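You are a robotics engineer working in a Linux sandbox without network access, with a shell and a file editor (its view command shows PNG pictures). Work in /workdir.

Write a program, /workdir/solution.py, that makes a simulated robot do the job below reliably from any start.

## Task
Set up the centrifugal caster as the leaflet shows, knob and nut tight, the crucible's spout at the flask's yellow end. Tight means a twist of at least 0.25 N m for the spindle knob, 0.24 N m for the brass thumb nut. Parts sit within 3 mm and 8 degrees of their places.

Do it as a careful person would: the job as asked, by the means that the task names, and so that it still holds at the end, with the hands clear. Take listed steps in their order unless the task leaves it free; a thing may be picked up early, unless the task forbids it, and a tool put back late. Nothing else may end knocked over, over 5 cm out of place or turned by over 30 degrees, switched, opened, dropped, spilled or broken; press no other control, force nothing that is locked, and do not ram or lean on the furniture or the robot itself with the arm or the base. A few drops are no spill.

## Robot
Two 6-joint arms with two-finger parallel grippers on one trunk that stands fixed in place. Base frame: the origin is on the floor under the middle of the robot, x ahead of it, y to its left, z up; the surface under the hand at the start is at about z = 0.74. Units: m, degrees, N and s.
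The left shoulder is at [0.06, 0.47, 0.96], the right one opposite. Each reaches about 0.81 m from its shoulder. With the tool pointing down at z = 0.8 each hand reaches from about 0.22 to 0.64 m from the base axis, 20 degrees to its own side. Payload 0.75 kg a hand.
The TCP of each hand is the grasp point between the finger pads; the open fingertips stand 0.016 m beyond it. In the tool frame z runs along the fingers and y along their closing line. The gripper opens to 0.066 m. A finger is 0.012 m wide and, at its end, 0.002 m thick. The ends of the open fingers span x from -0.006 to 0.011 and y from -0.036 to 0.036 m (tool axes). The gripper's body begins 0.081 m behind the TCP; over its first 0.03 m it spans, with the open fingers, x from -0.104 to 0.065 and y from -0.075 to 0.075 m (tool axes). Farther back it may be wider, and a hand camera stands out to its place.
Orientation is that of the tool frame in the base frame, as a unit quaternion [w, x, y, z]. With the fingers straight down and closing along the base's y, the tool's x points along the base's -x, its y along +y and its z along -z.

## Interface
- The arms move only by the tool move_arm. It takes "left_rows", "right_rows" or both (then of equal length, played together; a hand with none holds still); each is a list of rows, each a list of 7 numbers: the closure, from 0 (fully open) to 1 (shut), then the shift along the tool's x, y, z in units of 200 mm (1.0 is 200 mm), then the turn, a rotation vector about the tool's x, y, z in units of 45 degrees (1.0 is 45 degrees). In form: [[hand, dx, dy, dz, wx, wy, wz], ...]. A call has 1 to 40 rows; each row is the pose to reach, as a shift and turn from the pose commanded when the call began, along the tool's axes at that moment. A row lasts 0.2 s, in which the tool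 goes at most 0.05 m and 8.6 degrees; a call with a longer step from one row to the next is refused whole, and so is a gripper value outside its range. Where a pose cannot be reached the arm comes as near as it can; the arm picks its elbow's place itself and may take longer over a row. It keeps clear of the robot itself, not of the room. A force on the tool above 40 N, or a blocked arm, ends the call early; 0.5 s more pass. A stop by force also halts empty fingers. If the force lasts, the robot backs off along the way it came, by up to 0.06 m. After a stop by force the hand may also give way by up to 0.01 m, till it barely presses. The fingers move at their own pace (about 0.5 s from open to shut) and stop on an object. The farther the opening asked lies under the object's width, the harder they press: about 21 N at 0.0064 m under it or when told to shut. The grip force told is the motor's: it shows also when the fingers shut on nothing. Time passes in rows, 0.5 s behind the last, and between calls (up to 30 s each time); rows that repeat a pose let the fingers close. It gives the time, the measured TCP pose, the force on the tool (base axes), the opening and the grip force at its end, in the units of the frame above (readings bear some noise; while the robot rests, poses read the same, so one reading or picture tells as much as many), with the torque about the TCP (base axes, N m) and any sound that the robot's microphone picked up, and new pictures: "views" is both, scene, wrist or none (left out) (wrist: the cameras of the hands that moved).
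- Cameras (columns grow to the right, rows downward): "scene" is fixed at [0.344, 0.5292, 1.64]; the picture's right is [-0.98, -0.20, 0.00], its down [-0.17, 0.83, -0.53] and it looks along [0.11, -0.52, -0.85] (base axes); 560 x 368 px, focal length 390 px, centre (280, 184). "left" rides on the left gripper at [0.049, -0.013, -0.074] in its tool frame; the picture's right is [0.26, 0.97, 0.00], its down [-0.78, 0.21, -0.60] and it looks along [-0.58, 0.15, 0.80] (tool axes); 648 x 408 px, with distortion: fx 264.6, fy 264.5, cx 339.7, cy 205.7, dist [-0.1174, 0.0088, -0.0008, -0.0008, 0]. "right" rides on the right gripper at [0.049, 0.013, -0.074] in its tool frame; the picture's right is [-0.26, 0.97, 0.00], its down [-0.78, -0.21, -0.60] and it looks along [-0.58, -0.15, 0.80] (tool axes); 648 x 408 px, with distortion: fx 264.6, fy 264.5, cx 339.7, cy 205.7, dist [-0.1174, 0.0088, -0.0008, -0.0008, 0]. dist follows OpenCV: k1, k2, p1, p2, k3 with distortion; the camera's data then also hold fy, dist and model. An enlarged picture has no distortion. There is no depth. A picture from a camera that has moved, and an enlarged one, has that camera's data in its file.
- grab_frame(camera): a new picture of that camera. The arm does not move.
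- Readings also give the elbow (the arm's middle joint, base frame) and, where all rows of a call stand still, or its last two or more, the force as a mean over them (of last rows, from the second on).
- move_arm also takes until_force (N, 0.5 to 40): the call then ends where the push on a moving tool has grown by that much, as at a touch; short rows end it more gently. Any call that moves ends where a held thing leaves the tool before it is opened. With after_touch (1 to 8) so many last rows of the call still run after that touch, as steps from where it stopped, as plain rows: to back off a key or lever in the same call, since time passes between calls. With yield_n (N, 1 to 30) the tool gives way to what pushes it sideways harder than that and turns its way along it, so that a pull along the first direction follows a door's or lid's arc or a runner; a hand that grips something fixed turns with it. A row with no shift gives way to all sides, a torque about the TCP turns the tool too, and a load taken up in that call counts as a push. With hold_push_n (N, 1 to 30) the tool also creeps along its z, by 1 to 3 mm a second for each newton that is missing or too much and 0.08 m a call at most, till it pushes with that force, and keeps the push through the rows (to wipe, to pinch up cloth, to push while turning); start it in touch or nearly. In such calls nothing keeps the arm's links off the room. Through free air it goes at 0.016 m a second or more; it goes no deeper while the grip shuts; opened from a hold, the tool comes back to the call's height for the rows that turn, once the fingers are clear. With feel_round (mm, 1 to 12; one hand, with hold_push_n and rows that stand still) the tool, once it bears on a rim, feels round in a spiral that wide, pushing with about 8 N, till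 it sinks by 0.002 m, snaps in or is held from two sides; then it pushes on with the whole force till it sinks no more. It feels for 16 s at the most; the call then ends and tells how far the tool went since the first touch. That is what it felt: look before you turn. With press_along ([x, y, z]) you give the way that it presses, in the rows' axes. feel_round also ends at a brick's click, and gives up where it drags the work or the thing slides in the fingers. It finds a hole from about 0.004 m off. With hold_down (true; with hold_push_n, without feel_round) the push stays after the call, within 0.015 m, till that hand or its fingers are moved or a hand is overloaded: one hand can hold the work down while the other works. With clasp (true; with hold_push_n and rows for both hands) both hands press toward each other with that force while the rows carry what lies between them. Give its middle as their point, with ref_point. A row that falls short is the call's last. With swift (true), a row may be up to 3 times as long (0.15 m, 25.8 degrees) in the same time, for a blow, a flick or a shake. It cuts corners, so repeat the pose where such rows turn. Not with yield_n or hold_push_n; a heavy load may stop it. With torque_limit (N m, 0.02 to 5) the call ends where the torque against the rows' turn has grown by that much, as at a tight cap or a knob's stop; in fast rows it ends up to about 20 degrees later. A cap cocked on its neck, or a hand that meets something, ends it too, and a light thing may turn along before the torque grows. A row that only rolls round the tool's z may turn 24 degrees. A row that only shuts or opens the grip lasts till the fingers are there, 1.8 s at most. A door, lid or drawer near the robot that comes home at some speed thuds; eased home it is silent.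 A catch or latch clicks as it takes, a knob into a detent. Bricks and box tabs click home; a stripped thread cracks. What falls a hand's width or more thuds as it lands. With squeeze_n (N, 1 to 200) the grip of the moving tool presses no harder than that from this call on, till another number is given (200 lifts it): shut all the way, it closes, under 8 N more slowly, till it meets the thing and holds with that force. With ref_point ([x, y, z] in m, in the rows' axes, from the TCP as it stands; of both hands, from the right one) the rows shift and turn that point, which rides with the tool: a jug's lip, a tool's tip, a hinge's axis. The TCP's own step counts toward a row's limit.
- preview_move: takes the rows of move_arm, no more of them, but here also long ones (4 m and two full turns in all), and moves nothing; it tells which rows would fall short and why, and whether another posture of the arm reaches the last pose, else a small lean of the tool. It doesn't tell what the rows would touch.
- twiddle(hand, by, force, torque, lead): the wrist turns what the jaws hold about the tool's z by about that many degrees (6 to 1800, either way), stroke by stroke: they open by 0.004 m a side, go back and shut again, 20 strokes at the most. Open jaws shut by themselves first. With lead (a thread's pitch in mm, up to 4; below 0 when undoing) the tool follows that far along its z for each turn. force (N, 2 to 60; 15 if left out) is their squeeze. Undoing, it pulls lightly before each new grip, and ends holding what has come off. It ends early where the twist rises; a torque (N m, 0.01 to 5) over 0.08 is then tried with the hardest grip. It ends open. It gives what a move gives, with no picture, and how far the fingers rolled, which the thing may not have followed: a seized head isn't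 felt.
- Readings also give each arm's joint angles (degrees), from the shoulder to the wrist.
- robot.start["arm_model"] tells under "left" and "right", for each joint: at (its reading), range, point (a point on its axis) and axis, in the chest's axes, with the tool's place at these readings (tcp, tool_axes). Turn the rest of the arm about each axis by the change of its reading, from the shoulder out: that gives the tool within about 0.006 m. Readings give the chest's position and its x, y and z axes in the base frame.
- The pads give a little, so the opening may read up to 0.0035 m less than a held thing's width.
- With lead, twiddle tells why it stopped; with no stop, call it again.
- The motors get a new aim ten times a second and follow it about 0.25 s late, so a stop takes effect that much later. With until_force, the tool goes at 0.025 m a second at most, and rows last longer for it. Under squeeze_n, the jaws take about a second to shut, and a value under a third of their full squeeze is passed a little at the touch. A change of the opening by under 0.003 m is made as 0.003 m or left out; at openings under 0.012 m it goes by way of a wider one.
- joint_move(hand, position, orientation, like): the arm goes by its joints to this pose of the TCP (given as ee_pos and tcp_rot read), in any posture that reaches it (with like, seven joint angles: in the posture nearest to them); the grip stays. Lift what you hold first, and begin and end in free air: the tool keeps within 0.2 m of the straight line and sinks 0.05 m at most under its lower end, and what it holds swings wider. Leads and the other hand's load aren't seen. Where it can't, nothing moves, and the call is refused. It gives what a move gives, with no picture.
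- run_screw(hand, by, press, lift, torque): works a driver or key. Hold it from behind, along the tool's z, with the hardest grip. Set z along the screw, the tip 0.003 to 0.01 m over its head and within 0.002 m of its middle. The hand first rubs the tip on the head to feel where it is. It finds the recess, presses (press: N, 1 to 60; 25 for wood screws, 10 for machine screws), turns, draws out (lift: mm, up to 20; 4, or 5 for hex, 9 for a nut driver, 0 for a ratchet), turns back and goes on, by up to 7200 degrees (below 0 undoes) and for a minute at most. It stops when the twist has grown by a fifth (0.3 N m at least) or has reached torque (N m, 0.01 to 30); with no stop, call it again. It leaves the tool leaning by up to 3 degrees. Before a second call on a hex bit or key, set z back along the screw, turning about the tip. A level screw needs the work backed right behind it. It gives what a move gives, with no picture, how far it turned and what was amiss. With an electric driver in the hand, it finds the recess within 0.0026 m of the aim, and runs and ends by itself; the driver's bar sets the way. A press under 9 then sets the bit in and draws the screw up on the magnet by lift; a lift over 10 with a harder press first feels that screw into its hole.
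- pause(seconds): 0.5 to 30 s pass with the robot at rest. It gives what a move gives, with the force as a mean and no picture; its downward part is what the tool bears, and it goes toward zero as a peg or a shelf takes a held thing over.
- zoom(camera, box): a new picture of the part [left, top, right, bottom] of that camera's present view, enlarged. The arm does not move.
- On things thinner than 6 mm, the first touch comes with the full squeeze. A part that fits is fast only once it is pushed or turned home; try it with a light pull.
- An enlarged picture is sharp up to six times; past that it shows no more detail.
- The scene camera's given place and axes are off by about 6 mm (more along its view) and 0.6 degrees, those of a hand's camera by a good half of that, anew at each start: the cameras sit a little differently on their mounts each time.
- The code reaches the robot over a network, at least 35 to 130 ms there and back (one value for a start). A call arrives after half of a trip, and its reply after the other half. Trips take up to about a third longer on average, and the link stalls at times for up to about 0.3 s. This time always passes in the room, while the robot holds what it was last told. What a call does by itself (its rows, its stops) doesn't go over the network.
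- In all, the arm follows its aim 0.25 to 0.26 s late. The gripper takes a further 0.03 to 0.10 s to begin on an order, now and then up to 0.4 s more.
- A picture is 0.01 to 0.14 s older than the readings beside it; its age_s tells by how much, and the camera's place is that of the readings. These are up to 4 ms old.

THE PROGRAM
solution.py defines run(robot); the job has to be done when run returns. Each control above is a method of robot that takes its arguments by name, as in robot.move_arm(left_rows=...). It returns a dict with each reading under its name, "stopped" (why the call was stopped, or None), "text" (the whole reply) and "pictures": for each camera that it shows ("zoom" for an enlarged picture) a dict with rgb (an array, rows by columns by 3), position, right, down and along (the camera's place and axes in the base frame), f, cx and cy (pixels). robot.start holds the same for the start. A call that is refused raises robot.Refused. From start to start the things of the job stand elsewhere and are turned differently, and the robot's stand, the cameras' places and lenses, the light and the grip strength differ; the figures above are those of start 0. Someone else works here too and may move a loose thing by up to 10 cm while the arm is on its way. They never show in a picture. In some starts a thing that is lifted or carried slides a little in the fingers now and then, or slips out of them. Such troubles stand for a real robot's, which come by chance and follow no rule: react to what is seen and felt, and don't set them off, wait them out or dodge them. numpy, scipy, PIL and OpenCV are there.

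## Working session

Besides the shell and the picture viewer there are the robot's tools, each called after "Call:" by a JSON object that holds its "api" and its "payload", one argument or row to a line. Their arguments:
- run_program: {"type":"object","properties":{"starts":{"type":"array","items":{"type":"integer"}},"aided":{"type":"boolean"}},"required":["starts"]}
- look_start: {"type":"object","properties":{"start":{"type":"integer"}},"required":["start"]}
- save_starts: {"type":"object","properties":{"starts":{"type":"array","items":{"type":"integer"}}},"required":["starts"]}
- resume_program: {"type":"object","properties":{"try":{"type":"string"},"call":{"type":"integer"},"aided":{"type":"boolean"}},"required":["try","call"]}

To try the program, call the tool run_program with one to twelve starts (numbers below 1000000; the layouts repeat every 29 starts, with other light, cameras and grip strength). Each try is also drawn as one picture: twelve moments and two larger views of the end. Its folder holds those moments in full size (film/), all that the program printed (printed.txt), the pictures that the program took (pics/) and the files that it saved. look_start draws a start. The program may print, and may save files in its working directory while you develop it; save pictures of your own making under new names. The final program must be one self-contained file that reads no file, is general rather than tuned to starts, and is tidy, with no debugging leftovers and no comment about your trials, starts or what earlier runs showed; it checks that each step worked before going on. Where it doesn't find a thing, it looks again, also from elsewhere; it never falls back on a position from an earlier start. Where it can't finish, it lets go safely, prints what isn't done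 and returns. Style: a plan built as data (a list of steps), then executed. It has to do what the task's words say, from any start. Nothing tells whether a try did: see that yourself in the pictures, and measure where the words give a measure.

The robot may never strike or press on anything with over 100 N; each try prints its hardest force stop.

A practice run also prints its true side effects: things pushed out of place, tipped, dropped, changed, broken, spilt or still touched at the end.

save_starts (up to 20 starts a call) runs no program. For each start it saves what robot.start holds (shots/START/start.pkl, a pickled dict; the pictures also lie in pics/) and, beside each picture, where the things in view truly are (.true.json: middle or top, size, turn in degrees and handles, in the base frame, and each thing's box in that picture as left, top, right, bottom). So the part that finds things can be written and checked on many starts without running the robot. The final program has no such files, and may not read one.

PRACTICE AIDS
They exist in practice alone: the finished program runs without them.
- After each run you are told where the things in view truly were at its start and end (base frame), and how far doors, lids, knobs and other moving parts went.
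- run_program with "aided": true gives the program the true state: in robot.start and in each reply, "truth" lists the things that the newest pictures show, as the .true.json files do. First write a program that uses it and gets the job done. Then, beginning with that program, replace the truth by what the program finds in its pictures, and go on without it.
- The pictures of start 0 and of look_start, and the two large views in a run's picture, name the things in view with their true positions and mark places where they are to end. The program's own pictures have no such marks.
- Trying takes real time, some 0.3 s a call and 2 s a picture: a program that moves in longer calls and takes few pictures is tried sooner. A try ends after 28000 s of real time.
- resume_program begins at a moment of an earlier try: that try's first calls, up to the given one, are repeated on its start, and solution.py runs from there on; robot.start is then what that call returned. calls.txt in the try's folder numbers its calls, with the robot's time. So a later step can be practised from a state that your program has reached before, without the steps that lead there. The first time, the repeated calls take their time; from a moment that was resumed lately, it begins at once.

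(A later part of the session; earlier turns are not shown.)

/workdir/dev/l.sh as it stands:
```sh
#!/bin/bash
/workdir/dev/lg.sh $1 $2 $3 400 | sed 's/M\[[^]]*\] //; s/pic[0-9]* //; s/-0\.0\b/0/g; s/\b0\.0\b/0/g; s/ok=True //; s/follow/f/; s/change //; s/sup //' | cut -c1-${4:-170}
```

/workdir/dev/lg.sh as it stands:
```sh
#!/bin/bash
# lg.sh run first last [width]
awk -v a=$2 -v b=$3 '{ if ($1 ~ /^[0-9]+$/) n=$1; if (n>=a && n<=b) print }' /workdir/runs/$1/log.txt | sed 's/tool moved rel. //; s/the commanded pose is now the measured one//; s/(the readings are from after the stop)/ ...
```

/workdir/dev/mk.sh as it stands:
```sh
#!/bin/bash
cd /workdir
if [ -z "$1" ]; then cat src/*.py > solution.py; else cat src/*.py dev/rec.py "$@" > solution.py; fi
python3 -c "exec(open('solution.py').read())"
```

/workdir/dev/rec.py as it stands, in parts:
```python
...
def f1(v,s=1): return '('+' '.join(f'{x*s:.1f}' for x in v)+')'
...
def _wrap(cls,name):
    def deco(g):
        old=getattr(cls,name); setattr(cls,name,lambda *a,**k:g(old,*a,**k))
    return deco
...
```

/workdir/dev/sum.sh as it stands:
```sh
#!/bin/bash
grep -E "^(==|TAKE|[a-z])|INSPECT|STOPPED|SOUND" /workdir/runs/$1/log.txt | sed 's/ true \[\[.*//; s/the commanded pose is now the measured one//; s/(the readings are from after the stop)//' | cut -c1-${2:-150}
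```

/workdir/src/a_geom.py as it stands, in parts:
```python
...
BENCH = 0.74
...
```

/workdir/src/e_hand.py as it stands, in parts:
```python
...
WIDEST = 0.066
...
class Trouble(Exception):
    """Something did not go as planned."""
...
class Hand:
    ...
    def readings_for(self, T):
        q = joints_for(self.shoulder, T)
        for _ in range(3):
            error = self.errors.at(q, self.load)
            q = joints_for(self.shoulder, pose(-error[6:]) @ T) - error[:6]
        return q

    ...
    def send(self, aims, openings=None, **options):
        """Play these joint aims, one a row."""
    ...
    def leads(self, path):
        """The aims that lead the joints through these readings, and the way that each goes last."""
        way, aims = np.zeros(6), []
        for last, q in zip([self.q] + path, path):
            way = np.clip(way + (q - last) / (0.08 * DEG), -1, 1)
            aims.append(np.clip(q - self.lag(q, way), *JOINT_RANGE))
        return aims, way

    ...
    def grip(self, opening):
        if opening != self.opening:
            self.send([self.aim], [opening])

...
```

```bash
cd /workdir && sed -i 's/LAST=5/LAST=99/' dev/full.py && cat > dev/drop.py <<'EOF'
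MAXTROUBLE=25
_dropped=Counter(); _rng=np.random.default_rng(int(time.time()*1e3)%100000)
@_wrap(Hand,'follow')
def _(old,h,poses,free=True):
    if h.held and free and len(poses)>7 and _dropped[h.held.name]<1:
        _dropped[h.held.name]+=1
        if _rng.random()<PDROP.get(h.held.name,0.5):
            k=int(_rng.integers(2,min(13,len(poses)-1))); aims,_=h.leads([h.readings_for(T) for T in poses[:k+2]]); g=h.gap
            print(f'DROP {h.held.name} at row {k}/{len(poses)} {f1((poses[k-1]@h.held.T)[:3,3],1e3)}'); print(f'[{R.n}] DROP {h.held.name} z {(poses[k-1]@h.held.T)[2,3]-BENCH:.3f}',file=R.out)
            with suppress(Trouble): h.send(aims,[0.0]*(k-1)+[min(WIDEST,g+0.008)]*3)
            h.grip(0.0); raise Trouble('dropped')
    return old(h,poses,free)
@_wrap(Job,'part_for')
def _(old,P,task):
    try: return old(P,task)
    except Trouble as e:
        if 'to be seen' in str(e): R.troubles+=20
        raise
PDROP={'flask':1,'crucible':1,'cradle':0.8,'carriage':0.8,'arm':0.4}
EOF
dev/mk.sh dev/full.py dev/drop.py
```

```text
(no output)
```

Call:
{"api": "run_program", "payload": {
  "starts": [63,64,65,67,69,70,71,72],
  "aided": true
}}

```text
start 63: the program ran to its end; ended at 1395 s after 736 calls; force stops 0; side effects: none; picture: runs/033_start63/film.png
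truly, at the start (base frame, m): caster arm middle [0.251, 0.035, 0.773], turned -90.0 degrees; spindle collar middle [0.306, 0.031, 0.745], turned 171.0 degrees; large counterweight middle [0.575, 0.109, 0.746], turned -151.0 degrees; large counterweight middle [0.368, 0.175, 0.746], turned -145.0 degrees; small counterweight middle [0.335, 0.255, 0.746], turned 27.0 degrees; crucible carriage middle [0.312, -0.292, 0.748], turned 105.0 degrees; crucible middle [0.343, -0.185, 0.758], turned -149.0 degrees; flask cradle middle [0.579, -0.086, 0.752], turned -56.0 degrees; plaster flask middle [0.48, -0.307, 0.771], turned -52.0 degrees; spindle knob middle [0.466, 0.292, 0.75], turned -169.0 degrees; brass thumb nut middle [0.253, 0.283, 0.747], turned 53.0 degrees; flask rest middle [0.479, -0.307, 0.746], turned -52.0 degrees; pink wax ring middle [0.3, -0.465, 0.765], turned 0.0 degrees; pink wax ring middle [0.35, -0.465, 0.765], turned 0.0 degrees; pink wax ring middle [0.4, -0.465, 0.765], turned 0.0 degrees; green wax ring middle [0.45, -0.465, 0.764], turned 0.0 degrees
truly, at the end (base frame, m): caster arm middle [0.455, -0.011, 0.835], turned -90.0 degrees; spindle collar middle [0.456, 0.005, 0.819], turned 159.0 degrees; large counterweight middle [0.455, 0.124, 0.832], turned -152.0 degrees; large counterweight middle [0.454, 0.125, 0.82], turned -122.0 degrees; small counterweight middle [0.455, 0.124, 0.844], turned 16.0 degrees; crucible carriage middle [0.312, -0.292, 0.748], turned 105.0 degrees; crucible middle [0.343, -0.185, 0.758], turned -149.0 degrees; flask cradle middle [0.509, -0.101, 0.772], turned -82.0 degrees; plaster flask middle [0.48, -0.307, 0.771], turned -52.0 degrees; spindle knob middle [0.455, 0.005, 0.834], turned 44.0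 degrees; brass thumb nut middle [0.455, 0.125, 0.857], turned -5.0 degrees; green wax ring middle [0.45, -0.465, 0.764], turned 0.0 degrees; pink wax ring middle [0.4, -0.465, 0.765], turned 0.0 degrees; green wax ring middle [0.5, -0.465, 0.764], turned 0.0 degrees; blue wax ring middle [0.45, -0.515, 0.764], turned 0.0 degrees; blue wax ring middle [0.4, -0.515, 0.764], turned 0.0 degrees
[60] DROP arm z 0.037
[62] fit arm: dropped
[71] fit arm: the arm is not where it was
[80] fit arm: the arm is not where it was
[134] DROP collar z 0.057
[136] fit collar: dropped
[618] DROP cradle z 0.115
[620] fit cradle: dropped
[736] fit cradle: no cradle is to be seen
RuntimeError: too many troubles

start 64: the program ran to its end; ended at 824 s after 523 calls; force stops 0; side effects: none; picture: runs/033_start64/film.png
truly, at the start (base frame, m): caster arm middle [0.586, 0.163, 0.773], turned 105.0 degrees; spindle collar middle [0.383, 0.288, 0.745], turned -11.0 degrees; large counterweight middle [0.274, 0.334, 0.746], turned 65.0 degrees; large counterweight middle [0.532, 0.386, 0.746], turned 99.0 degrees; small counterweight middle [0.334, 0.108, 0.746], turned 14.0 degrees; crucible carriage middle [0.368, -0.093, 0.748], turned 131.0 degrees; crucible middle [0.35, -0.248, 0.758], turned 176.0 degrees; flask cradle middle [0.564, -0.137, 0.752], turned -9.0 degrees; plaster flask middle [0.457, -0.203, 0.771], turned -116.0 degrees; spindle knob middle [0.413, 0.375, 0.75], turned -168.0 degrees; brass thumb nut middle [0.444, 0.302, 0.747], turned 14.0 degrees; flask rest middle [0.457, -0.202, 0.746], turned -116.0 degrees
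truly, at the end (base frame, m): caster arm middle [0.455, 0.039, 0.835], turned -90.0 degrees; spindle collar middle [0.454, 0.055, 0.819], turned 33.0 degrees; large counterweight middle [0.455, 0.175, 0.832], turned 59.0 degrees; large counterweight middle [0.455, 0.174, 0.82], turned 61.0 degrees; small counterweight middle [0.345, 0.123, 0.746], turned 25.0 degrees; crucible carriage middle [0.368, -0.093, 0.748], turned 131.0 degrees; crucible middle [0.35, -0.248, 0.758], turned 176.0 degrees; flask cradle middle [0.564, -0.137, 0.752], turned -9.0 degrees; plaster flask middle [0.457, -0.203, 0.771], turned -116.0 degrees; spindle knob middle [0.455, 0.055, 0.834], turned 67.0 degrees; brass thumb nut middle [0.451, 0.308, 0.747], turned 16.0 degrees; pink wax ring middle [0.3, -0.415, 0.765], turned 0.0 degrees; pink wax ring middle [0.35, -0.415, 0.765], turned 0.0 degrees; green wax ring middle [0.3, -0.465, 0.764], turned 0.0 degrees; blue wax ring middle [0.35, -0.465, 0.764], turned 0.0 degrees; pink wax ring middle [0.4, -0.415, 0.765], turned 0.0 degrees
[72] DROP arm z 0.120
[74] fit arm: dropped
[178] DROP knob z 0.126
[180] fit knob: dropped
[363] DROP large weight z 0.099
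[365] fit large weight: dropped
[436] fit small weight: the left arm stopped: stopped in row 6 (left hand): the held thing left the tool; the comm
[457] DROP small weight z 0.120
[459] fit small weight: dropped
[470] fit small weight: the small weight is not where it was
[480] fit small weight: the small weight is not where it was
[490] fit small weight: the small weight is not where it was
[500] fit small weight: the small weight is not where it was
[510] fit small weight: the small weight is not where it was
[520] fit small weight: the small weight is not where it was
steps 9/16 calls 523 pics 194 t=824 real 1372 cpu 81

start 65: the program ran to its end; ended at 359 s after 177 calls; force stops 0; side effects: none; picture: runs/033_start65/film.png
truly, at the start (base frame, m): caster arm middle [0.305, 0.093, 0.773], turned -89.0 degrees; spindle collar middle [0.363, 0.173, 0.745], turned -86.0 degrees; large counterweight middle [0.561, 0.409, 0.746], turned 46.0 degrees; large counterweight middle [0.589, 0.289, 0.746], turned 45.0 degrees; small counterweight middle [0.394, 0.264, 0.746], turned -91.0 degrees; crucible carriage middle [0.332, -0.126, 0.748], turned 156.0 degrees; crucible middle [0.315, -0.283, 0.758], turned 144.0 degrees; flask cradle middle [0.392, -0.035, 0.752], turned -87.0 degrees; plaster flask middle [0.613, -0.131, 0.771], turned -61.0 degrees; spindle knob middle [0.472, 0.38, 0.75], turned 97.0 degrees; brass thumb nut middle [0.314, 0.369, 0.747], turned -114.0 degrees; pink wax ring middle [0.35, -0.365, 0.765], turned 0.0 degrees; pink wax ring middle [0.4, -0.365, 0.765], turned 0.0 degrees
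truly, at the end (base frame, m): caster arm middle [0.387, 0.109, 0.789], turned -86.0 degrees; spindle collar middle [0.362, 0.173, 0.745], turned -86.0 degrees; large counterweight middle [0.561, 0.409, 0.746], turned 46.0 degrees; large counterweight middle [0.589, 0.289, 0.746], turned 45.0 degrees; small counterweight middle [0.394, 0.264, 0.746], turned -91.0 degrees; crucible carriage middle [0.332, -0.126, 0.748], turned 156.0 degrees; crucible middle [0.315, -0.283, 0.758], turned 144.0 degrees; flask cradle middle [0.393, -0.035, 0.752], turned -87.0 degrees; plaster flask middle [0.613, -0.131, 0.771], turned -61.0 degrees; spindle knob middle [0.472, 0.38, 0.75], turned 97.0 degrees; brass thumb nut middle [0.314, 0.369, 0.747], turned -114.0 degrees; green wax ring middle [0.35, -0.415, 0.764], turned 0.0 degrees; pink wax ring middle [0.35, -0.465, 0.765], turned 0.0 degrees; pink wax ring middle [0.35, -0.365, 0.765], turned 0.0 degrees; blue wax ring middle [0.4, -0.415, 0.764], turned 0.0 degrees; green wax ring middle [0.4, -0.465, 0.764], turned 0.0 degrees
[69] DROP arm z 0.067
[71] fit arm: dropped
[117] fit arm: the arm is not where it was
[163] fit arm: the arm is not where it was
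[175] fit arm: no grasp takes the arm to its place
[175] fit arm: no grasp takes the arm to its place
[175] fit arm: no grasp takes the arm to its place
[175] fit arm: no grasp takes the arm to its place
[175] fit arm: no grasp takes the arm to its place
steps 3/16 calls 177 pics 107 t=359 real 769 cpu 292

start 67: the program ran to its end; ended at 1578 s after 964 calls; force stops 0; side effects: none; picture: runs/033_start67/film.png
truly, at the start (base frame, m): caster arm middle [0.385, -0.09, 0.773], turned -91.0 degrees; spindle collar middle [0.442, 0.2, 0.745], turned 88.0 degrees; large counterweight middle [0.334, 0.13, 0.746], turned -3.0 degrees; large counterweight middle [0.517, 0.161, 0.746], turned 109.0 degrees; small counterweight middle [0.657, 0.131, 0.746], turned -144.0 degrees; crucible carriage middle [0.673, -0.117, 0.748], turned 134.0 degrees; crucible middle [0.485, -0.287, 0.758], turned 111.0 degrees; flask cradle middle [0.375, -0.339, 0.752], turned -66.0 degrees; plaster flask middle [0.613, -0.287, 0.771], turned -56.0 degrees; spindle knob middle [0.488, 0.285, 0.75], turned -10.0 degrees; brass thumb nut middle [0.402, 0.251, 0.747], turned -104.0 degrees; flask rest middle [0.613, -0.287, 0.746], turned -56.0 degrees; pink wax ring middle [0.4, -0.465, 0.765], turned 0.0 degrees; pink wax ring middle [0.45, -0.465, 0.765], turned 0.0 degrees; pink wax ring middle [0.5, -0.465, 0.765], turned 0.0 degrees
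truly, at the end (base frame, m): caster arm middle [0.555, -0.011, 0.835], turned -90.0 degrees; spindle collar middle [0.555, 0.004, 0.819], turned 177.0 degrees; large counterweight middle [0.554, 0.126, 0.832], turned 62.0 degrees; large counterweight middle [0.555, 0.125, 0.82], turned 112.0 degrees; small counterweight middle [0.555, 0.125, 0.844], turned 157.0 degrees; crucible carriage middle [0.555, -0.063, 0.822], turned 90.0 degrees; crucible middle [0.555, -0.07, 0.84], turned -90.0 degrees; flask cradle middle [0.555, -0.137, 0.826], turned 91.0 degrees; plaster flask middle [0.555, -0.135, 0.848], turned -179.0 degrees; spindle knob middle [0.555, 0.005, 0.834], turned 1.0 degrees; brass thumb nut middle [0.555, 0.125, 0.857], turned -78.0 degrees; pink wax ring middle [0.4, -0.465, 0.765], turned 0.0 degrees; green wax ring middle [0.4, -0.515, 0.764], turned 0.0 degrees; pink wax ring middle [0.45, -0.465, 0.765], turned 0.0 degrees; pink wax ring middle [0.4, -0.565, 0.765], turned 0.0 degrees; blue wax ring middle [0.45, -0.515, 0.764], turned 0.0 degrees
[83] DROP small weight z 0.020
[85] make room for arm: dropped
[104] DROP carriage z 0.035
[106] make room for arm: dropped
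[447] DROP large weight z 0.116
[449] fit large weight: dropped
[564] DROP nut z 0.086
[566] fit nut: dropped
[773] DROP cradle z 0.124
[775] fit cradle: dropped
[842] DROP crucible z 0.109
[844] fit crucible: dropped
[894] DROP flask z 0.044
[896] fit flask: dropped
steps 16/16 calls 964 pics 301 t=1578 real 2683 cpu 100

start 69: the program ran to its end; ended at 139 s after 70 calls; force stops 0; side effects: none; picture: runs/033_start69/film.png
truly, at the start (base frame, m): caster arm middle [0.527, 0.126, 0.773], turned 179.0 degrees; spindle collar middle [0.347, 0.023, 0.745], turned 158.0 degrees; large counterweight middle [0.592, 0.217, 0.746], turned -108.0 degrees; large counterweight middle [0.578, 0.302, 0.746], turned -26.0 degrees; small counterweight middle [0.359, 0.235, 0.746], turned -93.0 degrees; crucible carriage middle [0.42, -0.065, 0.748], turned -12.0 degrees; crucible middle [0.359, -0.34, 0.758], turned 147.0 degrees; flask cradle middle [0.383, -0.197, 0.752], turned 162.0 degrees; plaster flask middle [0.47, -0.243, 0.771], turned -78.0 degrees; spindle knob middle [0.438, 0.32, 0.75], turned 84.0 degrees; brass thumb nut middle [0.46, 0.253, 0.747], turned 143.0 degrees; flask rest middle [0.47, -0.242, 0.746], turned -78.0 degrees; pink wax ring middle [0.4, -0.465, 0.765], turned 0.0 degrees; pink wax ring middle [0.45, -0.465, 0.765], turned 0.0 degrees
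truly, at the end (base frame, m): caster arm middle [0.527, 0.126, 0.773], turned 179.0 degrees; spindle collar middle [0.347, 0.023, 0.745], turned 158.0 degrees; large counterweight middle [0.592, 0.217, 0.746], turned -108.0 degrees; large counterweight middle [0.578, 0.302, 0.746], turned -26.0 degrees; small counterweight middle [0.359, 0.235, 0.746], turned -93.0 degrees; crucible carriage middle [0.42, -0.065, 0.748], turned -12.0 degrees; crucible middle [0.359, -0.34, 0.758], turned 147.0 degrees; flask cradle middle [0.383, -0.197, 0.752], turned 162.0 degrees; plaster flask middle [0.47, -0.243, 0.771], turned -78.0 degrees; spindle knob middle [0.438, 0.32, 0.75], turned 84.0 degrees; brass thumb nut middle [0.46, 0.253, 0.747], turned 143.0 degrees; pink wax ring middle [0.4, -0.465, 0.765], turned 0.0 degrees; green wax ring middle [0.4, -0.515, 0.764], turned 0.0 degrees; pink wax ring middle [0.45, -0.465, 0.765], turned 0.0 degrees; pink wax ring middle [0.4, -0.565, 0.765], turned 0.0 degrees; blue wax ring middle [0.45, -0.515, 0.764], turned 0.0 degrees
[68] fit arm: no grasp takes the arm to its place
[68] fit arm: no grasp takes the arm to its place
[68] fit arm: no grasp takes the arm to its place
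[68] fit arm: no grasp takes the arm to its place
[68] fit arm: no grasp takes the arm to its place
[68] fit arm: no grasp takes the arm to its place
[68] fit arm: no grasp takes the arm to its place
[68] fit arm: no grasp takes the arm to its place
steps 3/16 calls 70 pics 43 t=139 real 339 cpu 140

start 70: the program ran to its end; ended at 625 s after 338 calls; force stops 2, the hardest at 56 N; side effects: none; picture: runs/033_start70/film.png
truly, at the start (base frame, m): caster arm middle [0.28, 0.078, 0.773], turned -92.0 degrees; spindle collar middle [0.383, 0.184, 0.745], turned -31.0 degrees; large counterweight middle [0.369, 0.303, 0.746], turned -43.0 degrees; large counterweight middle [0.567, 0.249, 0.746], turned 110.0 degrees; small counterweight middle [0.6, 0.16, 0.746], turned 140.0 degrees; crucible carriage middle [0.559, -0.095, 0.748], turned -94.0 degrees; crucible middle [0.342, -0.152, 0.758], turned -128.0 degrees; flask cradle middle [0.479, -0.308, 0.752], turned -176.0 degrees; plaster flask middle [0.442, -0.158, 0.771], turned -94.0 degrees; spindle knob middle [0.495, 0.333, 0.75], turned -168.0 degrees; brass thumb nut middle [0.286, 0.292, 0.747], turned -150.0 degrees; flask rest middle [0.442, -0.157, 0.746], turned -94.0 degrees; pink wax ring middle [0.35, -0.415, 0.765], turned 0.0 degrees; pink wax ring middle [0.4, -0.415, 0.765], turned 0.0 degrees; pink wax ring middle [0.45, -0.415, 0.765], turned 0.0 degrees; green wax ring middle [0.5, -0.415, 0.764], turned 0.0 degrees
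truly, at the end (base frame, m): caster arm middle [0.417, 0.078, 0.777], turned -93.0 degrees; spindle collar middle [0.383, 0.184, 0.745], turned -32.0 degrees; large counterweight middle [0.369, 0.303, 0.746], turned -43.0 degrees; large counterweight middle [0.567, 0.249, 0.746], turned 110.0 degrees; small counterweight middle [0.568, 0.363, 0.746], turned 103.0 degrees; crucible carriage middle [0.353, 0.001, 0.748], turned -93.0 degrees; crucible middle [0.342, -0.152, 0.758], turned -128.0 degrees; flask cradle middle [0.479, -0.308, 0.752], turned -176.0 degrees; plaster flask middle [0.442, -0.158, 0.771], turned -94.0 degrees; spindle knob middle [0.495, 0.333, 0.75], turned -168.0 degrees; brass thumb nut middle [0.286, 0.292, 0.747], turned -150.0 degrees; pink wax ring middle [0.35, -0.415, 0.765], turned 0.0 degrees; green wax ring middle [0.35, -0.465, 0.764], turned 0.0 degrees; pink wax ring middle [0.35, -0.515, 0.765], turned 0.0 degrees; pink wax ring middle [0.4, -0.415, 0.765], turned 0.0 degrees; blue wax ring middle [0.4, -0.465, 0.764], turned 0.0 degrees
[57] DROP small weight z 0.032
[59] make room for arm: dropped
[77] DROP carriage z 0.078
[79] make room for arm: dropped
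[136] DROP arm z 0.114
[138] fit arm: dropped
[182] fit arm: the left arm stopped: stopped in row 3 (left hand): the force on the tool passed its limit
[188] fit arm: the arm is not where it was
[226] fit arm: the arm is not where it was
[241] fit arm: the arm is not where it was
[285] fit arm: the left arm stopped: stopped in row 4 (left hand): the force on the tool passed its limit
[298] fit arm: the arm is not where it was
[335] fit arm: the arm is not where it was
steps 3/16 calls 338 pics 158 t=625 real 913 cpu 145

start 71: the program ran to its end; ended at 313 s after 163 calls; force stops 0; side effects: none; picture: runs/033_start71/film.png
truly, at the start (base frame, m): caster arm middle [0.328, 0.098, 0.773], turned 88.0 degrees; spindle collar middle [0.613, 0.086, 0.745], turned 174.0 degrees; large counterweight middle [0.456, 0.256, 0.746], turned -30.0 degrees; large counterweight middle [0.544, 0.26, 0.746], turned 35.0 degrees; small counterweight middle [0.637, 0.252, 0.746], turned -66.0 degrees; crucible carriage middle [0.511, -0.089, 0.748], turned -103.0 degrees; crucible middle [0.311, -0.162, 0.758], turned 74.0 degrees; flask cradle middle [0.643, -0.137, 0.752], turned 145.0 degrees; plaster flask middle [0.47, -0.245, 0.771], turned -110.0 degrees; spindle knob middle [0.422, 0.359, 0.75], turned -73.0 degrees; brass thumb nut middle [0.35, 0.341, 0.747], turned -49.0 degrees; flask rest middle [0.47, -0.245, 0.746], turned -110.0 degrees; pink wax ring middle [0.35, -0.415, 0.765], turned 0.0 degrees; pink wax ring middle [0.4, -0.415, 0.765], turned 0.0 degrees; pink wax ring middle [0.45, -0.415, 0.765], turned 0.0 degrees
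truly, at the end (base frame, m): caster arm middle [0.505, 0.039, 0.835], turned -89.0 degrees; spindle collar middle [0.618, -0.01, 0.745], turned 176.0 degrees; large counterweight middle [0.456, 0.256, 0.746], turned -30.0 degrees; large counterweight middle [0.544, 0.26, 0.746], turned 35.0 degrees; small counterweight middle [0.637, 0.252, 0.746], turned -66.0 degrees; crucible carriage middle [0.399, -0.143, 0.748], turned 148.0 degrees; crucible middle [0.311, -0.162, 0.758], turned 74.0 degrees; flask cradle middle [0.643, -0.137, 0.752], turned 145.0 degrees; plaster flask middle [0.47, -0.245, 0.771], turned -110.0 degrees; spindle knob middle [0.422, 0.359, 0.75], turned -73.0 degrees; brass thumb nut middle [0.35, 0.341, 0.747], turned -49.0 degrees; green wax ring middle [0.35, -0.465, 0.764], turned 0.0 degrees; pink wax ring middle [0.35, -0.415, 0.765], turned 0.0 degrees; pink wax ring middle [0.35, -0.515, 0.765], turned 0.0 degrees; blue wax ring middle [0.4, -0.465, 0.764], turned 0.0 degrees; pink wax ring middle [0.4, -0.415, 0.765], turned 0.0 degrees
[49] make room for arm: the collar is not where it was
[73] DROP carriage z 0.020
[75] make room for arm: dropped
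[110] DROP arm z 0.105
[112] fit arm: dropped
[158] fit collar: no grasp takes the collar to its place
[160] fit collar: no grasp takes the collar to its place
[161] fit collar: no grasp takes the collar to its place
[161] fit collar: no grasp takes the collar to its place
[161] fit collar: no grasp takes the collar to its place
[161] fit collar: no grasp takes the collar to its place
[161] fit collar: no grasp takes the collar to its place
[161] fit collar: no grasp takes the collar to its place
steps 4/16 calls 163 pics 76 t=313 real 513 cpu 64

start 72: the program ran to its end; ended at 780 s after 423 calls; force stops 0; side effects: none; picture: runs/033_start72/film.png
truly, at the start (base frame, m): caster arm middle [0.319, -0.023, 0.773], turned -82.0 degrees; spindle collar middle [0.402, 0.056, 0.745], turned 51.0 degrees; large counterweight middle [0.621, 0.143, 0.746], turned -156.0 degrees; large counterweight middle [0.512, -0.196, 0.746], turned 143.0 degrees; small counterweight middle [0.408, -0.137, 0.746], turned -44.0 degrees; crucible carriage middle [0.689, -0.296, 0.748], turned 127.0 degrees; crucible middle [0.375, -0.356, 0.758], turned 179.0 degrees; flask cradle middle [0.616, -0.193, 0.752], turned 88.0 degrees; plaster flask middle [0.525, -0.331, 0.771], turned -90.0 degrees; spindle knob middle [0.461, 0.158, 0.75], turned -12.0 degrees; brass thumb nut middle [0.432, 0.253, 0.747], turned -112.0 degrees; flask rest middle [0.525, -0.33, 0.746], turned -90.0 degrees; pink wax ring middle [0.35, -0.515, 0.765], turned 0.0 degrees; pink wax ring middle [0.4, -0.515, 0.765], turned 0.0 degrees; pink wax ring middle [0.45, -0.515, 0.765], turned 0.0 degrees; green wax ring middle [0.5, -0.515, 0.764], turned 0.0 degrees
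truly, at the end (base frame, m): caster arm middle [0.627, -0.102, 0.76], turned -100.0 degrees; spindle collar middle [0.402, 0.056, 0.745], turned 51.0 degrees; large counterweight middle [0.621, 0.143, 0.746], turned -156.0 degrees; large counterweight middle [0.376, 0.001, 0.746], turned 167.0 degrees; small counterweight middle [0.408, -0.137, 0.746], turned -44.0 degrees; crucible carriage middle [0.689, -0.296, 0.748], turned 127.0 degrees; crucible middle [0.375, -0.356, 0.758], turned 179.0 degrees; flask cradle middle [0.622, -0.194, 0.752], turned 98.0 degrees; plaster flask middle [0.525, -0.331, 0.771], turned -90.0 degrees; spindle knob middle [0.461, 0.158, 0.75], turned -12.0 degrees; brass thumb nut middle [0.432, 0.253, 0.747], turned -112.0 degrees; pink wax ring middle [0.4, -0.515, 0.765], turned 0.0 degrees; pink wax ring middle [0.45, -0.515, 0.765], turned 0.0 degrees; pink wax ring middle [0.35, -0.515, 0.765], turned 0.0 degrees; green wax ring middle [0.5, -0.515, 0.764], turned 0.0 degrees; blue wax ring middle [0.4, -0.565, 0.764], turned 0.0 degrees
[67] DROP large weight z 0.080
[69] make room for arm: dropped
[116] fit arm: the arm does not go on
[197] fit arm: the arm does not show on its seat
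[358] fit arm: no arm is to be seen
[423] fit arm: no arm is to be seen
RuntimeError: too many troubles
```

```bash
cd /workdir; dev/sum.sh 033_start72 | head -14; dev/l.sh 033_start72 96 135 200 | cut -c1-190
```

```text
== DONE locate base: call 20 t=34.5
== DONE find parts: call 56 t=85.5
TAKE large weight r cost 1.5 w52 lean 12 cant 0 slant 0 at (509.7 -195.5 740.0) to (380.0 -0.0 740.0)
make room for the arm: dropped
== RECOVER: call 69 t=112.6
== DONE make room for arm: call 75 t=123.2
TAKE arm r cost 2.1 w40 lean 24 cant 0 slant 0 at (315.3 -4.1 740.0) to (509.5 -37.5 802.0)
fit the arm: the arm does not go on
== RECOVER: call 116 t=215.9
TAKE arm l cost 3.2 w40 lean 8 cant -0 slant 0 at (321.6 128.6 740.0) to (320.0 75.0 740.0)
TAKE arm r cost 3.1 w40 lean 28 cant -0 slant 0 at (321.5 81.5 739.9) to (509.5 -37.5 802.0)
   STOPPED move_arm stopped in row 6 (right hand): the held thing left the tool; 
fit the arm: the right arm stopped: stopped in row 6 (right hand): the held thing left the tool; 
== RECOVER: call 177 t=326.4
  96 r held arm 0.91/376 (-0.1 0 -0.2)(0 -0.4 0) at (510.5 -35.8 839.0) tilt 1.4 true [[0.504, -0.06, 0.871] y-98.0 t1 z[0.835, 0.907]]
  96 r base 0.95/150 (0 0.1 -0.2)(0 0 0)
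  97 r f 4 to (506.0 -61.4 863.8) miss (2.9 1.1 4.8)(0.2 -0.5 0) F(-1.0 -0.6 -4.8) gap 40.0/23.1
  98 r held arm 0.90/378 (0 0 0)(-0.1 0 0) at (512.7 -34.9 851.4) tilt 0.6 true [[0.506, -0.059, 0.884] y-98.0 t0 z[0.85, 0.918]]
  98 r base 0.90/165 (0 -0.1 -0.4)(0 0 0)
  99 r rub 4.5 (3.2 2.6 10.5)->(0.5 0.8 -1.9) tilt 0.8 F(-3.2 -2.0 -4.9) gap 40.0/23.2
  100 r held arm 0.92/376 (0 0 0)(0 -0.1 -0.1) at (509.9 -35.1 838.9) tilt 1.1 true [[0.503, -0.059, 0.872] y-98.0 t1 z[0.837, 0.907]]
  100 r base 0.94/156 (0.1 0.1 -0.1)(0 0 0)
  101 r f 4 to (506.0 -61.4 863.8) miss (0.5 0.1 1.7)(0.3 -0.2 -0.3) F(-2.7 -2.9 -6.3) gap 40.0/23.5
  102 r held arm 0.94/378 (0 0 0)(0 0 0) at (510.4 -35.9 848.2) tilt 0.4 true [[0.504, -0.06, 0.881] y-98.0 t0 z[0.848, 0.915]]
  102 r base 0.94/155 (-0.2 0 -0.3)(0 0 0)
  103 r rub 3.5 (0.8 1.6 7.4)->(0.8 0.8 -1.8) tilt 1.3 F(-4.1 -3.0 -6.4) gap 40.0/22.9
  104 r held arm 0.94/375 (0 0 0)(0.1 -0.1 -0.1) at (510.1 -35.7 838.8) tilt 1.5 true [[0.503, -0.06, 0.872] y-98.0 t1 z[0.836, 0.908]]
  104 r base 0.94/159 (0.1 0.3 0.5)(0 -0.1 0)
  105 r f 3 to (506.0 -61.4 863.8) miss (2.5 1.7 6.1)(0.5 -0.6 0) F(6.3 4.6 -3.0) gap 40.0/23.3
  106 r held arm 0.91/378 (0 0 0)(-0.1 0 0.1) at (512.3 -34.5 852.6) tilt 0.8 true [[0.506, -0.059, 0.886] y-98.0 t1 z[0.851, 0.92]]
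  106 r base 0.92/167 (0.1 -0.1 -0.2)(0 0 0)
  107 r rub 6.0 (2.9 2.9 11.9)->(1.3 0.2 -1.5) tilt 1.3 F(-0.8 -0.6 -5.7) gap 40.0/23.2
  108 r held arm 0.93/359 (-0.7 0 -1.2)(0.3 -3.2 -0.2) at (510.9 -35.8 840.8) tilt 4.3 true [[0.503, -0.062, 0.873] y-98.0 t4 z[0.828, 0.917]]
  108 r base 0.93/158 (-0.1 -0.1 0)(0 0 0)
  109 r f 3 to (506.1 -60.6 863.7) miss (2.7 1.6 8.5)(0.6 -0.8 -0.2) F(1.4 1.2 -3.7) gap 40.0/22.7
  110 r held arm 0.94/369 (0 0 0)(-0.1 0 0) at (512.7 -34.6 854.9) tilt 1.1 true [[0.506, -0.059, 0.888] y-98.0 t1 z[0.853, 0.923]]
  110 r base 0.91/170 (-0.1 0 0)(0 0 0)
  111 r rub 4.0 (3.2 2.9 14.4)->(0.5 1.5 -1.9) tilt 1.7 F(3.9 3.8 -4.3) gap 40.0/22.6
  112 r held arm 0.90/368 (0 0 0)(0 0 0) at (510.2 -34.9 839.0) tilt 1.9 true [[0.503, -0.059, 0.872] y-98.0 t2 z[0.835, 0.909]]
  112 r base 0.93/156 (0 0.1 0.1)(0 0 0)
  113 r f 4 to (506.1 -60.6 863.7) miss (2.3 1.3 6.2)(0.5 -0.7 -0.2) F(6.6 4.8 -2.8) gap 40.0/23.5
  114 r held arm 0.90/367 (0 0 0)(-0.1 0 0) at (512.1 -34.7 852.5) tilt 0.9 true [[0.505, -0.059, 0.886] y-98.0 t1 z[0.851, 0.921]]
  114 r base 0.95/170 (0.1 -0.1 0.1)(0 0 0)
  115 r rub 8.0 (2.8 2.7 12.1)->(1.7 1.5 -1.2) tilt 1.8 F(0.7 0.2 -6.3) gap 40.0/22.6
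  116 r held arm 0.92/365 (-0.2 -0.1 -0.3)(0.1 -0.8 0.1) at (510.7 -34.8 839.8) tilt 2.5 true [[0.503, -0.06, 0.872] y-98.0 t2 z[0.834, 0.911]]
  116 r base 0.94/157 (0.3 0 0.1)(0 0 0)
fit the arm: the arm does not go on
== RECOVER: call 116 t=215.9
  117 r f 7 to (507.5 -57.8 917.6) miss (-0.1 -0.6 -1.6)(-0.1 0 0.1) F(-4.1 -4.5 -8.5) gap 40.0/22.4
  118 r f 1 to (507.4 -58.4 916.0) miss (-0.1 0.4 1.2)(0 -0.1 0.1) F(2.8 2.5 -4.4) gap 40.0/23.2
  119 r f 14 to (313.9 102.6 777.7) miss (0.9 1.3 -0.7)(0.1 0 0) F(1.2 2.2 -6.2) gap 40.0/22.9
  120 r held arm 0.90/468 (0 0 0.1)(0.2 0.2 -0.1) at (321.3 127.2 759.5) tilt 0.4 true [[0.313, 0.107, 0.797] y-105.0 t0 z[0.763, 0.831]]
  121 r f 6 to (314.0 102.5 755.7) miss (0.6 0.7 1.1)(0.1 -0.2 -0.1) F(0.5 0 -5.4) gap 40.0/23.3
  122 r grip 50 F(-0.8 -1.3 -1.6) gap 50.0/0.1
  123 r f 4 to (314.9 104.4 788.9) miss (-0.5 -1.3 -2.4)(-0.2 0.1 -0.3) F(2.6 7.2 -0.7) gap 50.0/0.1
  124 r arm 0.87/377 (-0.6 -2.0 2.0)(0.1 -0.1 0.1)
TAKE arm l cost 3.2 w40 lean 8 cant -0 slant 0 at (321.6 128.6 740.0) to (320.0 75.0 740.0)
  125 l grip 54 F(0.3 0.8 0.3) gap 54.0/0.1
  126 r f 22 to (280.0 -420.0 1060.0) miss (-2.3 0.3 0.1)(0 0.2 -0.1) F(3.5 1.1 2.3) gap 50.0/0
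  127 l f 23 to (314.8 103.4 817.0) miss (-1.4 -1.3 -0.2)(0 0.1 0.2) F(0.2 -1.4 0) gap 54.0/0
  128 l arm 0.51/427 (-2.3 -4.1 1.7)(0 0 -0.2)
  129 l f 4 to (317.4 107.0 781.0) miss (-0.8 -0.3 0.4)(-0.1 0 -0.1) F(-0.4 0.5 -0.4) gap 54.0/0.2
  130 l arm 0.69/426 (1.1 3.7 -1.7)(0.1 0 0.2)
  131 l f 2 to (316.3 103.2 761.1) miss (-1.4 0.4 0.4)(0.3 0 0.1) F(-0.9 1.1 0) gap 54.0/0
  132 l arm 0.73/435 (0 -0.3 0.4)(-0.1 0 0.1)
  133 l f 2 to (316.4 103.2 757.1) miss (-0.4 0.2 -0.1)(0.1 0.1 -0.1) F(0.7 -0.8 -0.2) gap 54.0/0
  134 l grip 0 F(-0.2 1.5 -0.5) gap 40.0/22.7
  135 l f 3 to (316.0 103.3 779.0) miss (0.4 -1.1 -0.7)(-0.2 0 -0.1) F(0.4 -0.6 -6.0) gap 40.0/23.4
```

```bash
cd /workdir && wc -l src/* && cat src/j_plan.py
```

```text
    94 src/a_geom.py
   127 src/b_shape.py
   122 src/c_parts.py
   175 src/d_fit.py
   351 src/e_hand.py
   150 src/f_find.py
   304 src/g_place.py
   228 src/h_grasp.py
   330 src/i_skills.py
   220 src/j_plan.py
  2101 total
# ------------------------------------------------------------------ the plan

# seat: the part's place on the base or the arm; thread: how far over it the part is left, to be screwed down;
# entries: how far over that it meets a pin or a rim; loose: no pin centres it; aside: from how far to the side
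# it comes, where it would hide its seat; swing: how far it may be turned above its last pin. In mm, degrees, N m.
Task = namedtuple("Task", "action part on seat entries loose aside swing thread twist",
                  defaults=[None, None, (), False, 0, 0, 0, 0])
PLAN = [
    Task("locate", "base"),
    Task("find", "parts"),
    Task("make room for", "arm"),
    Task("fit", "arm", "base", (0, 0, 62), entries=[38, 9], aside=70, swing=24),
    Task("fit", "collar", "base", (0, 0, 74), entries=[26]),
    Task("fit", "knob", "base", (0, 0, 84), entries=[7], thread=9),
    Task("tighten", "knob", "base", (0, 0, 84), entries=[16], twist=0.25),
    Task("fit", "large weight", "arm", (-120, 0, 12), entries=[52.5]),
    Task("fit", "large weight", "arm", (-120, 0, 24), entries=[40.5]),
    Task("fit", "small weight", "arm", (-120, 0, 36), entries=[28.5]),
    Task("fit", "nut", "arm", (-120, 0, 48), entries=[9.5], thread=7),
    Task("tighten", "nut", "arm", (-120, 0, 48), entries=[16.5], twist=0.24),
    Task("fit", "cradle", "arm", (142, 0, 12), entries=[7]),
    Task("fit", "carriage", "arm", (68, 0, 12), entries=[7]),
    Task("fit", "crucible", "arm", (68, 0, 20), entries=[8], loose=True),
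    Task("fit", "flask", "arm", (142, 0, 21), entries=[45, 32], loose=True),
]
FITS = [task for task in PLAN if task.action == "fit"]
ATTEMPTS = 8


class Job(Fitter):
    def seat_of(self, task):
        return Seat(self.base if task.on == "base" else self.rotor, pose((task.seat + UP * task.thread) * MM),
                    np.array(task.entries) * MM, task.loose, task.aside * MM, task.swing * DEG)

    def part_for(self, task):
        """A loose part of the kind that the step needs; what has gone missing is searched for first."""
        seat = self.seat_of(task)
        for part in [part for part in self.lost if part.name == task.part and norm((part.T - seat.T)[:2, 3]) < 0.05]:
            self.search_seat(part, seat)
        self.search_lost()
        if all(part.name != task.part for part in self.loose) and self.survey([task.part]):
            raise Trouble(f"no {task.part} is to be seen")
        return min((part for part in self.loose if part.name == task.part),
                   key=lambda part: norm((part.T - seat.T)[:3, 3]))

    def search_lost(self):
        while self.lost:
            self.survey([self.lost[-1].name], self.lost[-1].T[:3, 3])
            self.lost.pop()

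    def ready_move(self, part, goal, lift):
        """The move that takes the part to its goal, after laying it down elsewhere if that helps."""
        ideal = best_move(self, part, None, goal, lift)
        for tolerance in (3, 5, 7, np.inf, np.inf) if ideal.hand else ():
            self.draw_out(part)
            direct = best_move(self, part, part.T, goal, lift)
            if direct.cost < ideal.cost + tolerance:
                return direct
            detour = stopover(self, part, pickups(self, part), ideal)
            if not detour.hand and direct.cost > ideal.cost + 7:
                detour = stopover(self, part, pickups(self, part, 400), ideal)
                detour = detour if detour.hand else self.cleared_stopover(part, ideal)
            if direct.hand and not detour.hand:
                return direct
            detour = detour if detour.hand else stopover(self, part, pickups(self, part), toward=ideal.hand)
            if detour.hand:
                self.shift(part, detour)
        raise Trouble(f"no grasp takes the {part.name} to its place")

    def draw_out(self, part):
        """Slide a part that cannot be picked up to a better place."""
        move = NO_MOVE if pickups(self, part, 1) else slide_for(self, part)
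        if move.hand:
            self.slide(part, move)

    def cleared_stopover(self, part, then):
        """A stopover that is made free by laying the parts there aside."""
        others = [other for other in self.loose if other is not part and other.name not in ("arm", "flask")]
        firsts = pickups(self, part, 400)
        with self.imagine(without=others):
            wanted = stopover(self, part, firsts, then)
        if not wanted.hand:
            return wanted
        kept_free = Body(part.name, wanted.goal)
        for other in others:
            if part.shape.distance(apply(inv(wanted.goal) @ other.T, other.shape.skin)) < 0.025:
                firsts = pickups(self, other)
                self.obstacles.append(kept_free)
                aside = stopover(self, other, firsts)
                self.obstacles.pop()
                if aside.hand:
                    self.shift(other, aside)
        return stopover(self, part, pickups(self, part, 400), then)

    def put_on(self, part, seat):
        """Take a part to its seat and see that it sits there."""
        move = self.ready_move(part, seat.T, seat.entries[0] + 0.03)
        hand, seat = move.hand, seat._replace(place=inv(seat.anchor.T) @ move.goal)
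        self.grab(part, move)
        try:
            self.mount(hand, seat)
        except Trouble as trouble:
            fell_on = part.held and not hand.holds() and norm(seat.miss(hand)[:2]) < 0.01
            if not (fell_on or part.held and seat.catches(hand.T @ part.T) and not seat.loose):
                raise
            print(f"fit the {part.name}: {trouble}")
            self.let_go(hand)
            self.recover()
        self.inspect(hand, part, seat, seat.bears(part.T) and not seat.loose)
        if not seat.bears(part.T):
            raise Trouble(f"the {part.name} does not sit right")

    def attach(self, part):
        """Count a part as one with the arm from now on."""
        self.loose = [other for other in self.loose if other is not part]
        if self.rotor:
            self.rotor.shape = self.rotor.shape.joined(part.shape, inv(self.rotor.T) @ part.T)
        else:
            self.rotor = part

    @contextmanager
    def imagine(self, tasks=(), without=()):
        """For a while, think of these steps, from the first on, as done and of these parts as gone."""
        loose, rotor = self.loose, self.rotor
        self.loose = [part for part in loose if part not in without]
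        for task in tasks:
            self.attach(Body(task.part, self.seat_of(task).T))
        yield
        self.loose, self.rotor = loose, rotor

    # -------------------------------------------------------------- the steps

    def locate(self, _):
        self.base = None
        for hand in self.hands:
            hand.jump(joints_for(hand.shoulder, hand.home))
        self.find_base()

    def find(self, _):
        wanted = Counter(task.part for task in FITS) - Counter(part.name for part in self.loose)
        missing = self.survey(sorted(wanted.elements(), key=lambda name: -KINDS[name].patch[4]))
        if missing:
            raise Trouble("not to be seen: " + ", ".join(missing))
        self.find_leaflet()

    def make_room_for(self, _):
        """Move away the parts that would be hard to get at once the arm is on."""
        self.search_lost()
        arm = [part for part in self.loose if part.name == "arm"]
        for part in [part for part in self.loose if part not in arm]:
            number = max(k for k, task in enumerate(FITS) if task.part == part.name)
            with self.imagine(FITS[:number], arm):
                later = best_move(self, part, part.T, None)
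            if later.cost < 1 and not later.grasp.slant:
                continue
            self.draw_out(part)
            firsts = pickups(self, part)
            if firsts and (later.cost > firsts[0].cost + 1 or later.grasp.slant):
                with self.imagine(FITS[:number]):
                    detour = stopover(self, part, firsts, best_move(self, part, None, self.seat_of(FITS[number]).T))
                if detour.hand:
                    self.shift(part, detour)

    def fit(self, task):
        seat, part = self.seat_of(task), self.part_for(task)
        if not seat.bears(part.T):
            self.put_on(part, seat)
        if not task.thread:
            self.attach(part)

    def tighten(self, task):
        part = self.part_for(task)
        self.screw(part, self.seat_of(task), task.twist)
        self.attach(part)

    # -------------------------------------------------------------- when a step goes wrong

    def recover(self):
        """Get the hands free of whatever they touch, and lay down what they hold."""
        for hand in self.hands:
            if hand.held and not hand.holds():
                self.miss(hand.held, hand)
            if not hand.held:
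                hand.grip(min(WIDEST, hand.gap + 0.012))
            if hand.T[2, 3] < 1.0 and not (self.base and self.passes(hand, hand.T, 0.019)):
                hand.rise(0.06, 0.01)
            hand.renew_aim()
            if hand.held:
                self.put_aside(hand)

    def carry_out(self, task):
        """Do a step, trying again where it goes wrong. Gives whether it is done."""
        for attempt in range(ATTEMPTS):
            try:
                if attempt:
                    self.recover()
                getattr(self, task.action.replace(" ", "_"))(task)
                return True
            except (Trouble, self.robot.Refused) as trouble:
                print(f"{task.action} the {task.part}: {trouble}")
        return False

    def withdraw(self):
        for attempt in range(5):
            with suppress(Trouble, self.robot.Refused):
                for hand in self.hands:
                    if hand.held and attempt > 2:
                        self.lower_anywhere(hand)
                self.recover()
                for hand in self.hands:
                    self.travel(hand, hand.home)
                return


def run(robot):
    job = Job(robot)
    left = list(dropwhile(job.carry_out, PLAN))
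    job.withdraw()
    print("Not done: " + "; ".join(f"{task.action} the {task.part}" for task in left) if left
          else "The caster is set up.")
```

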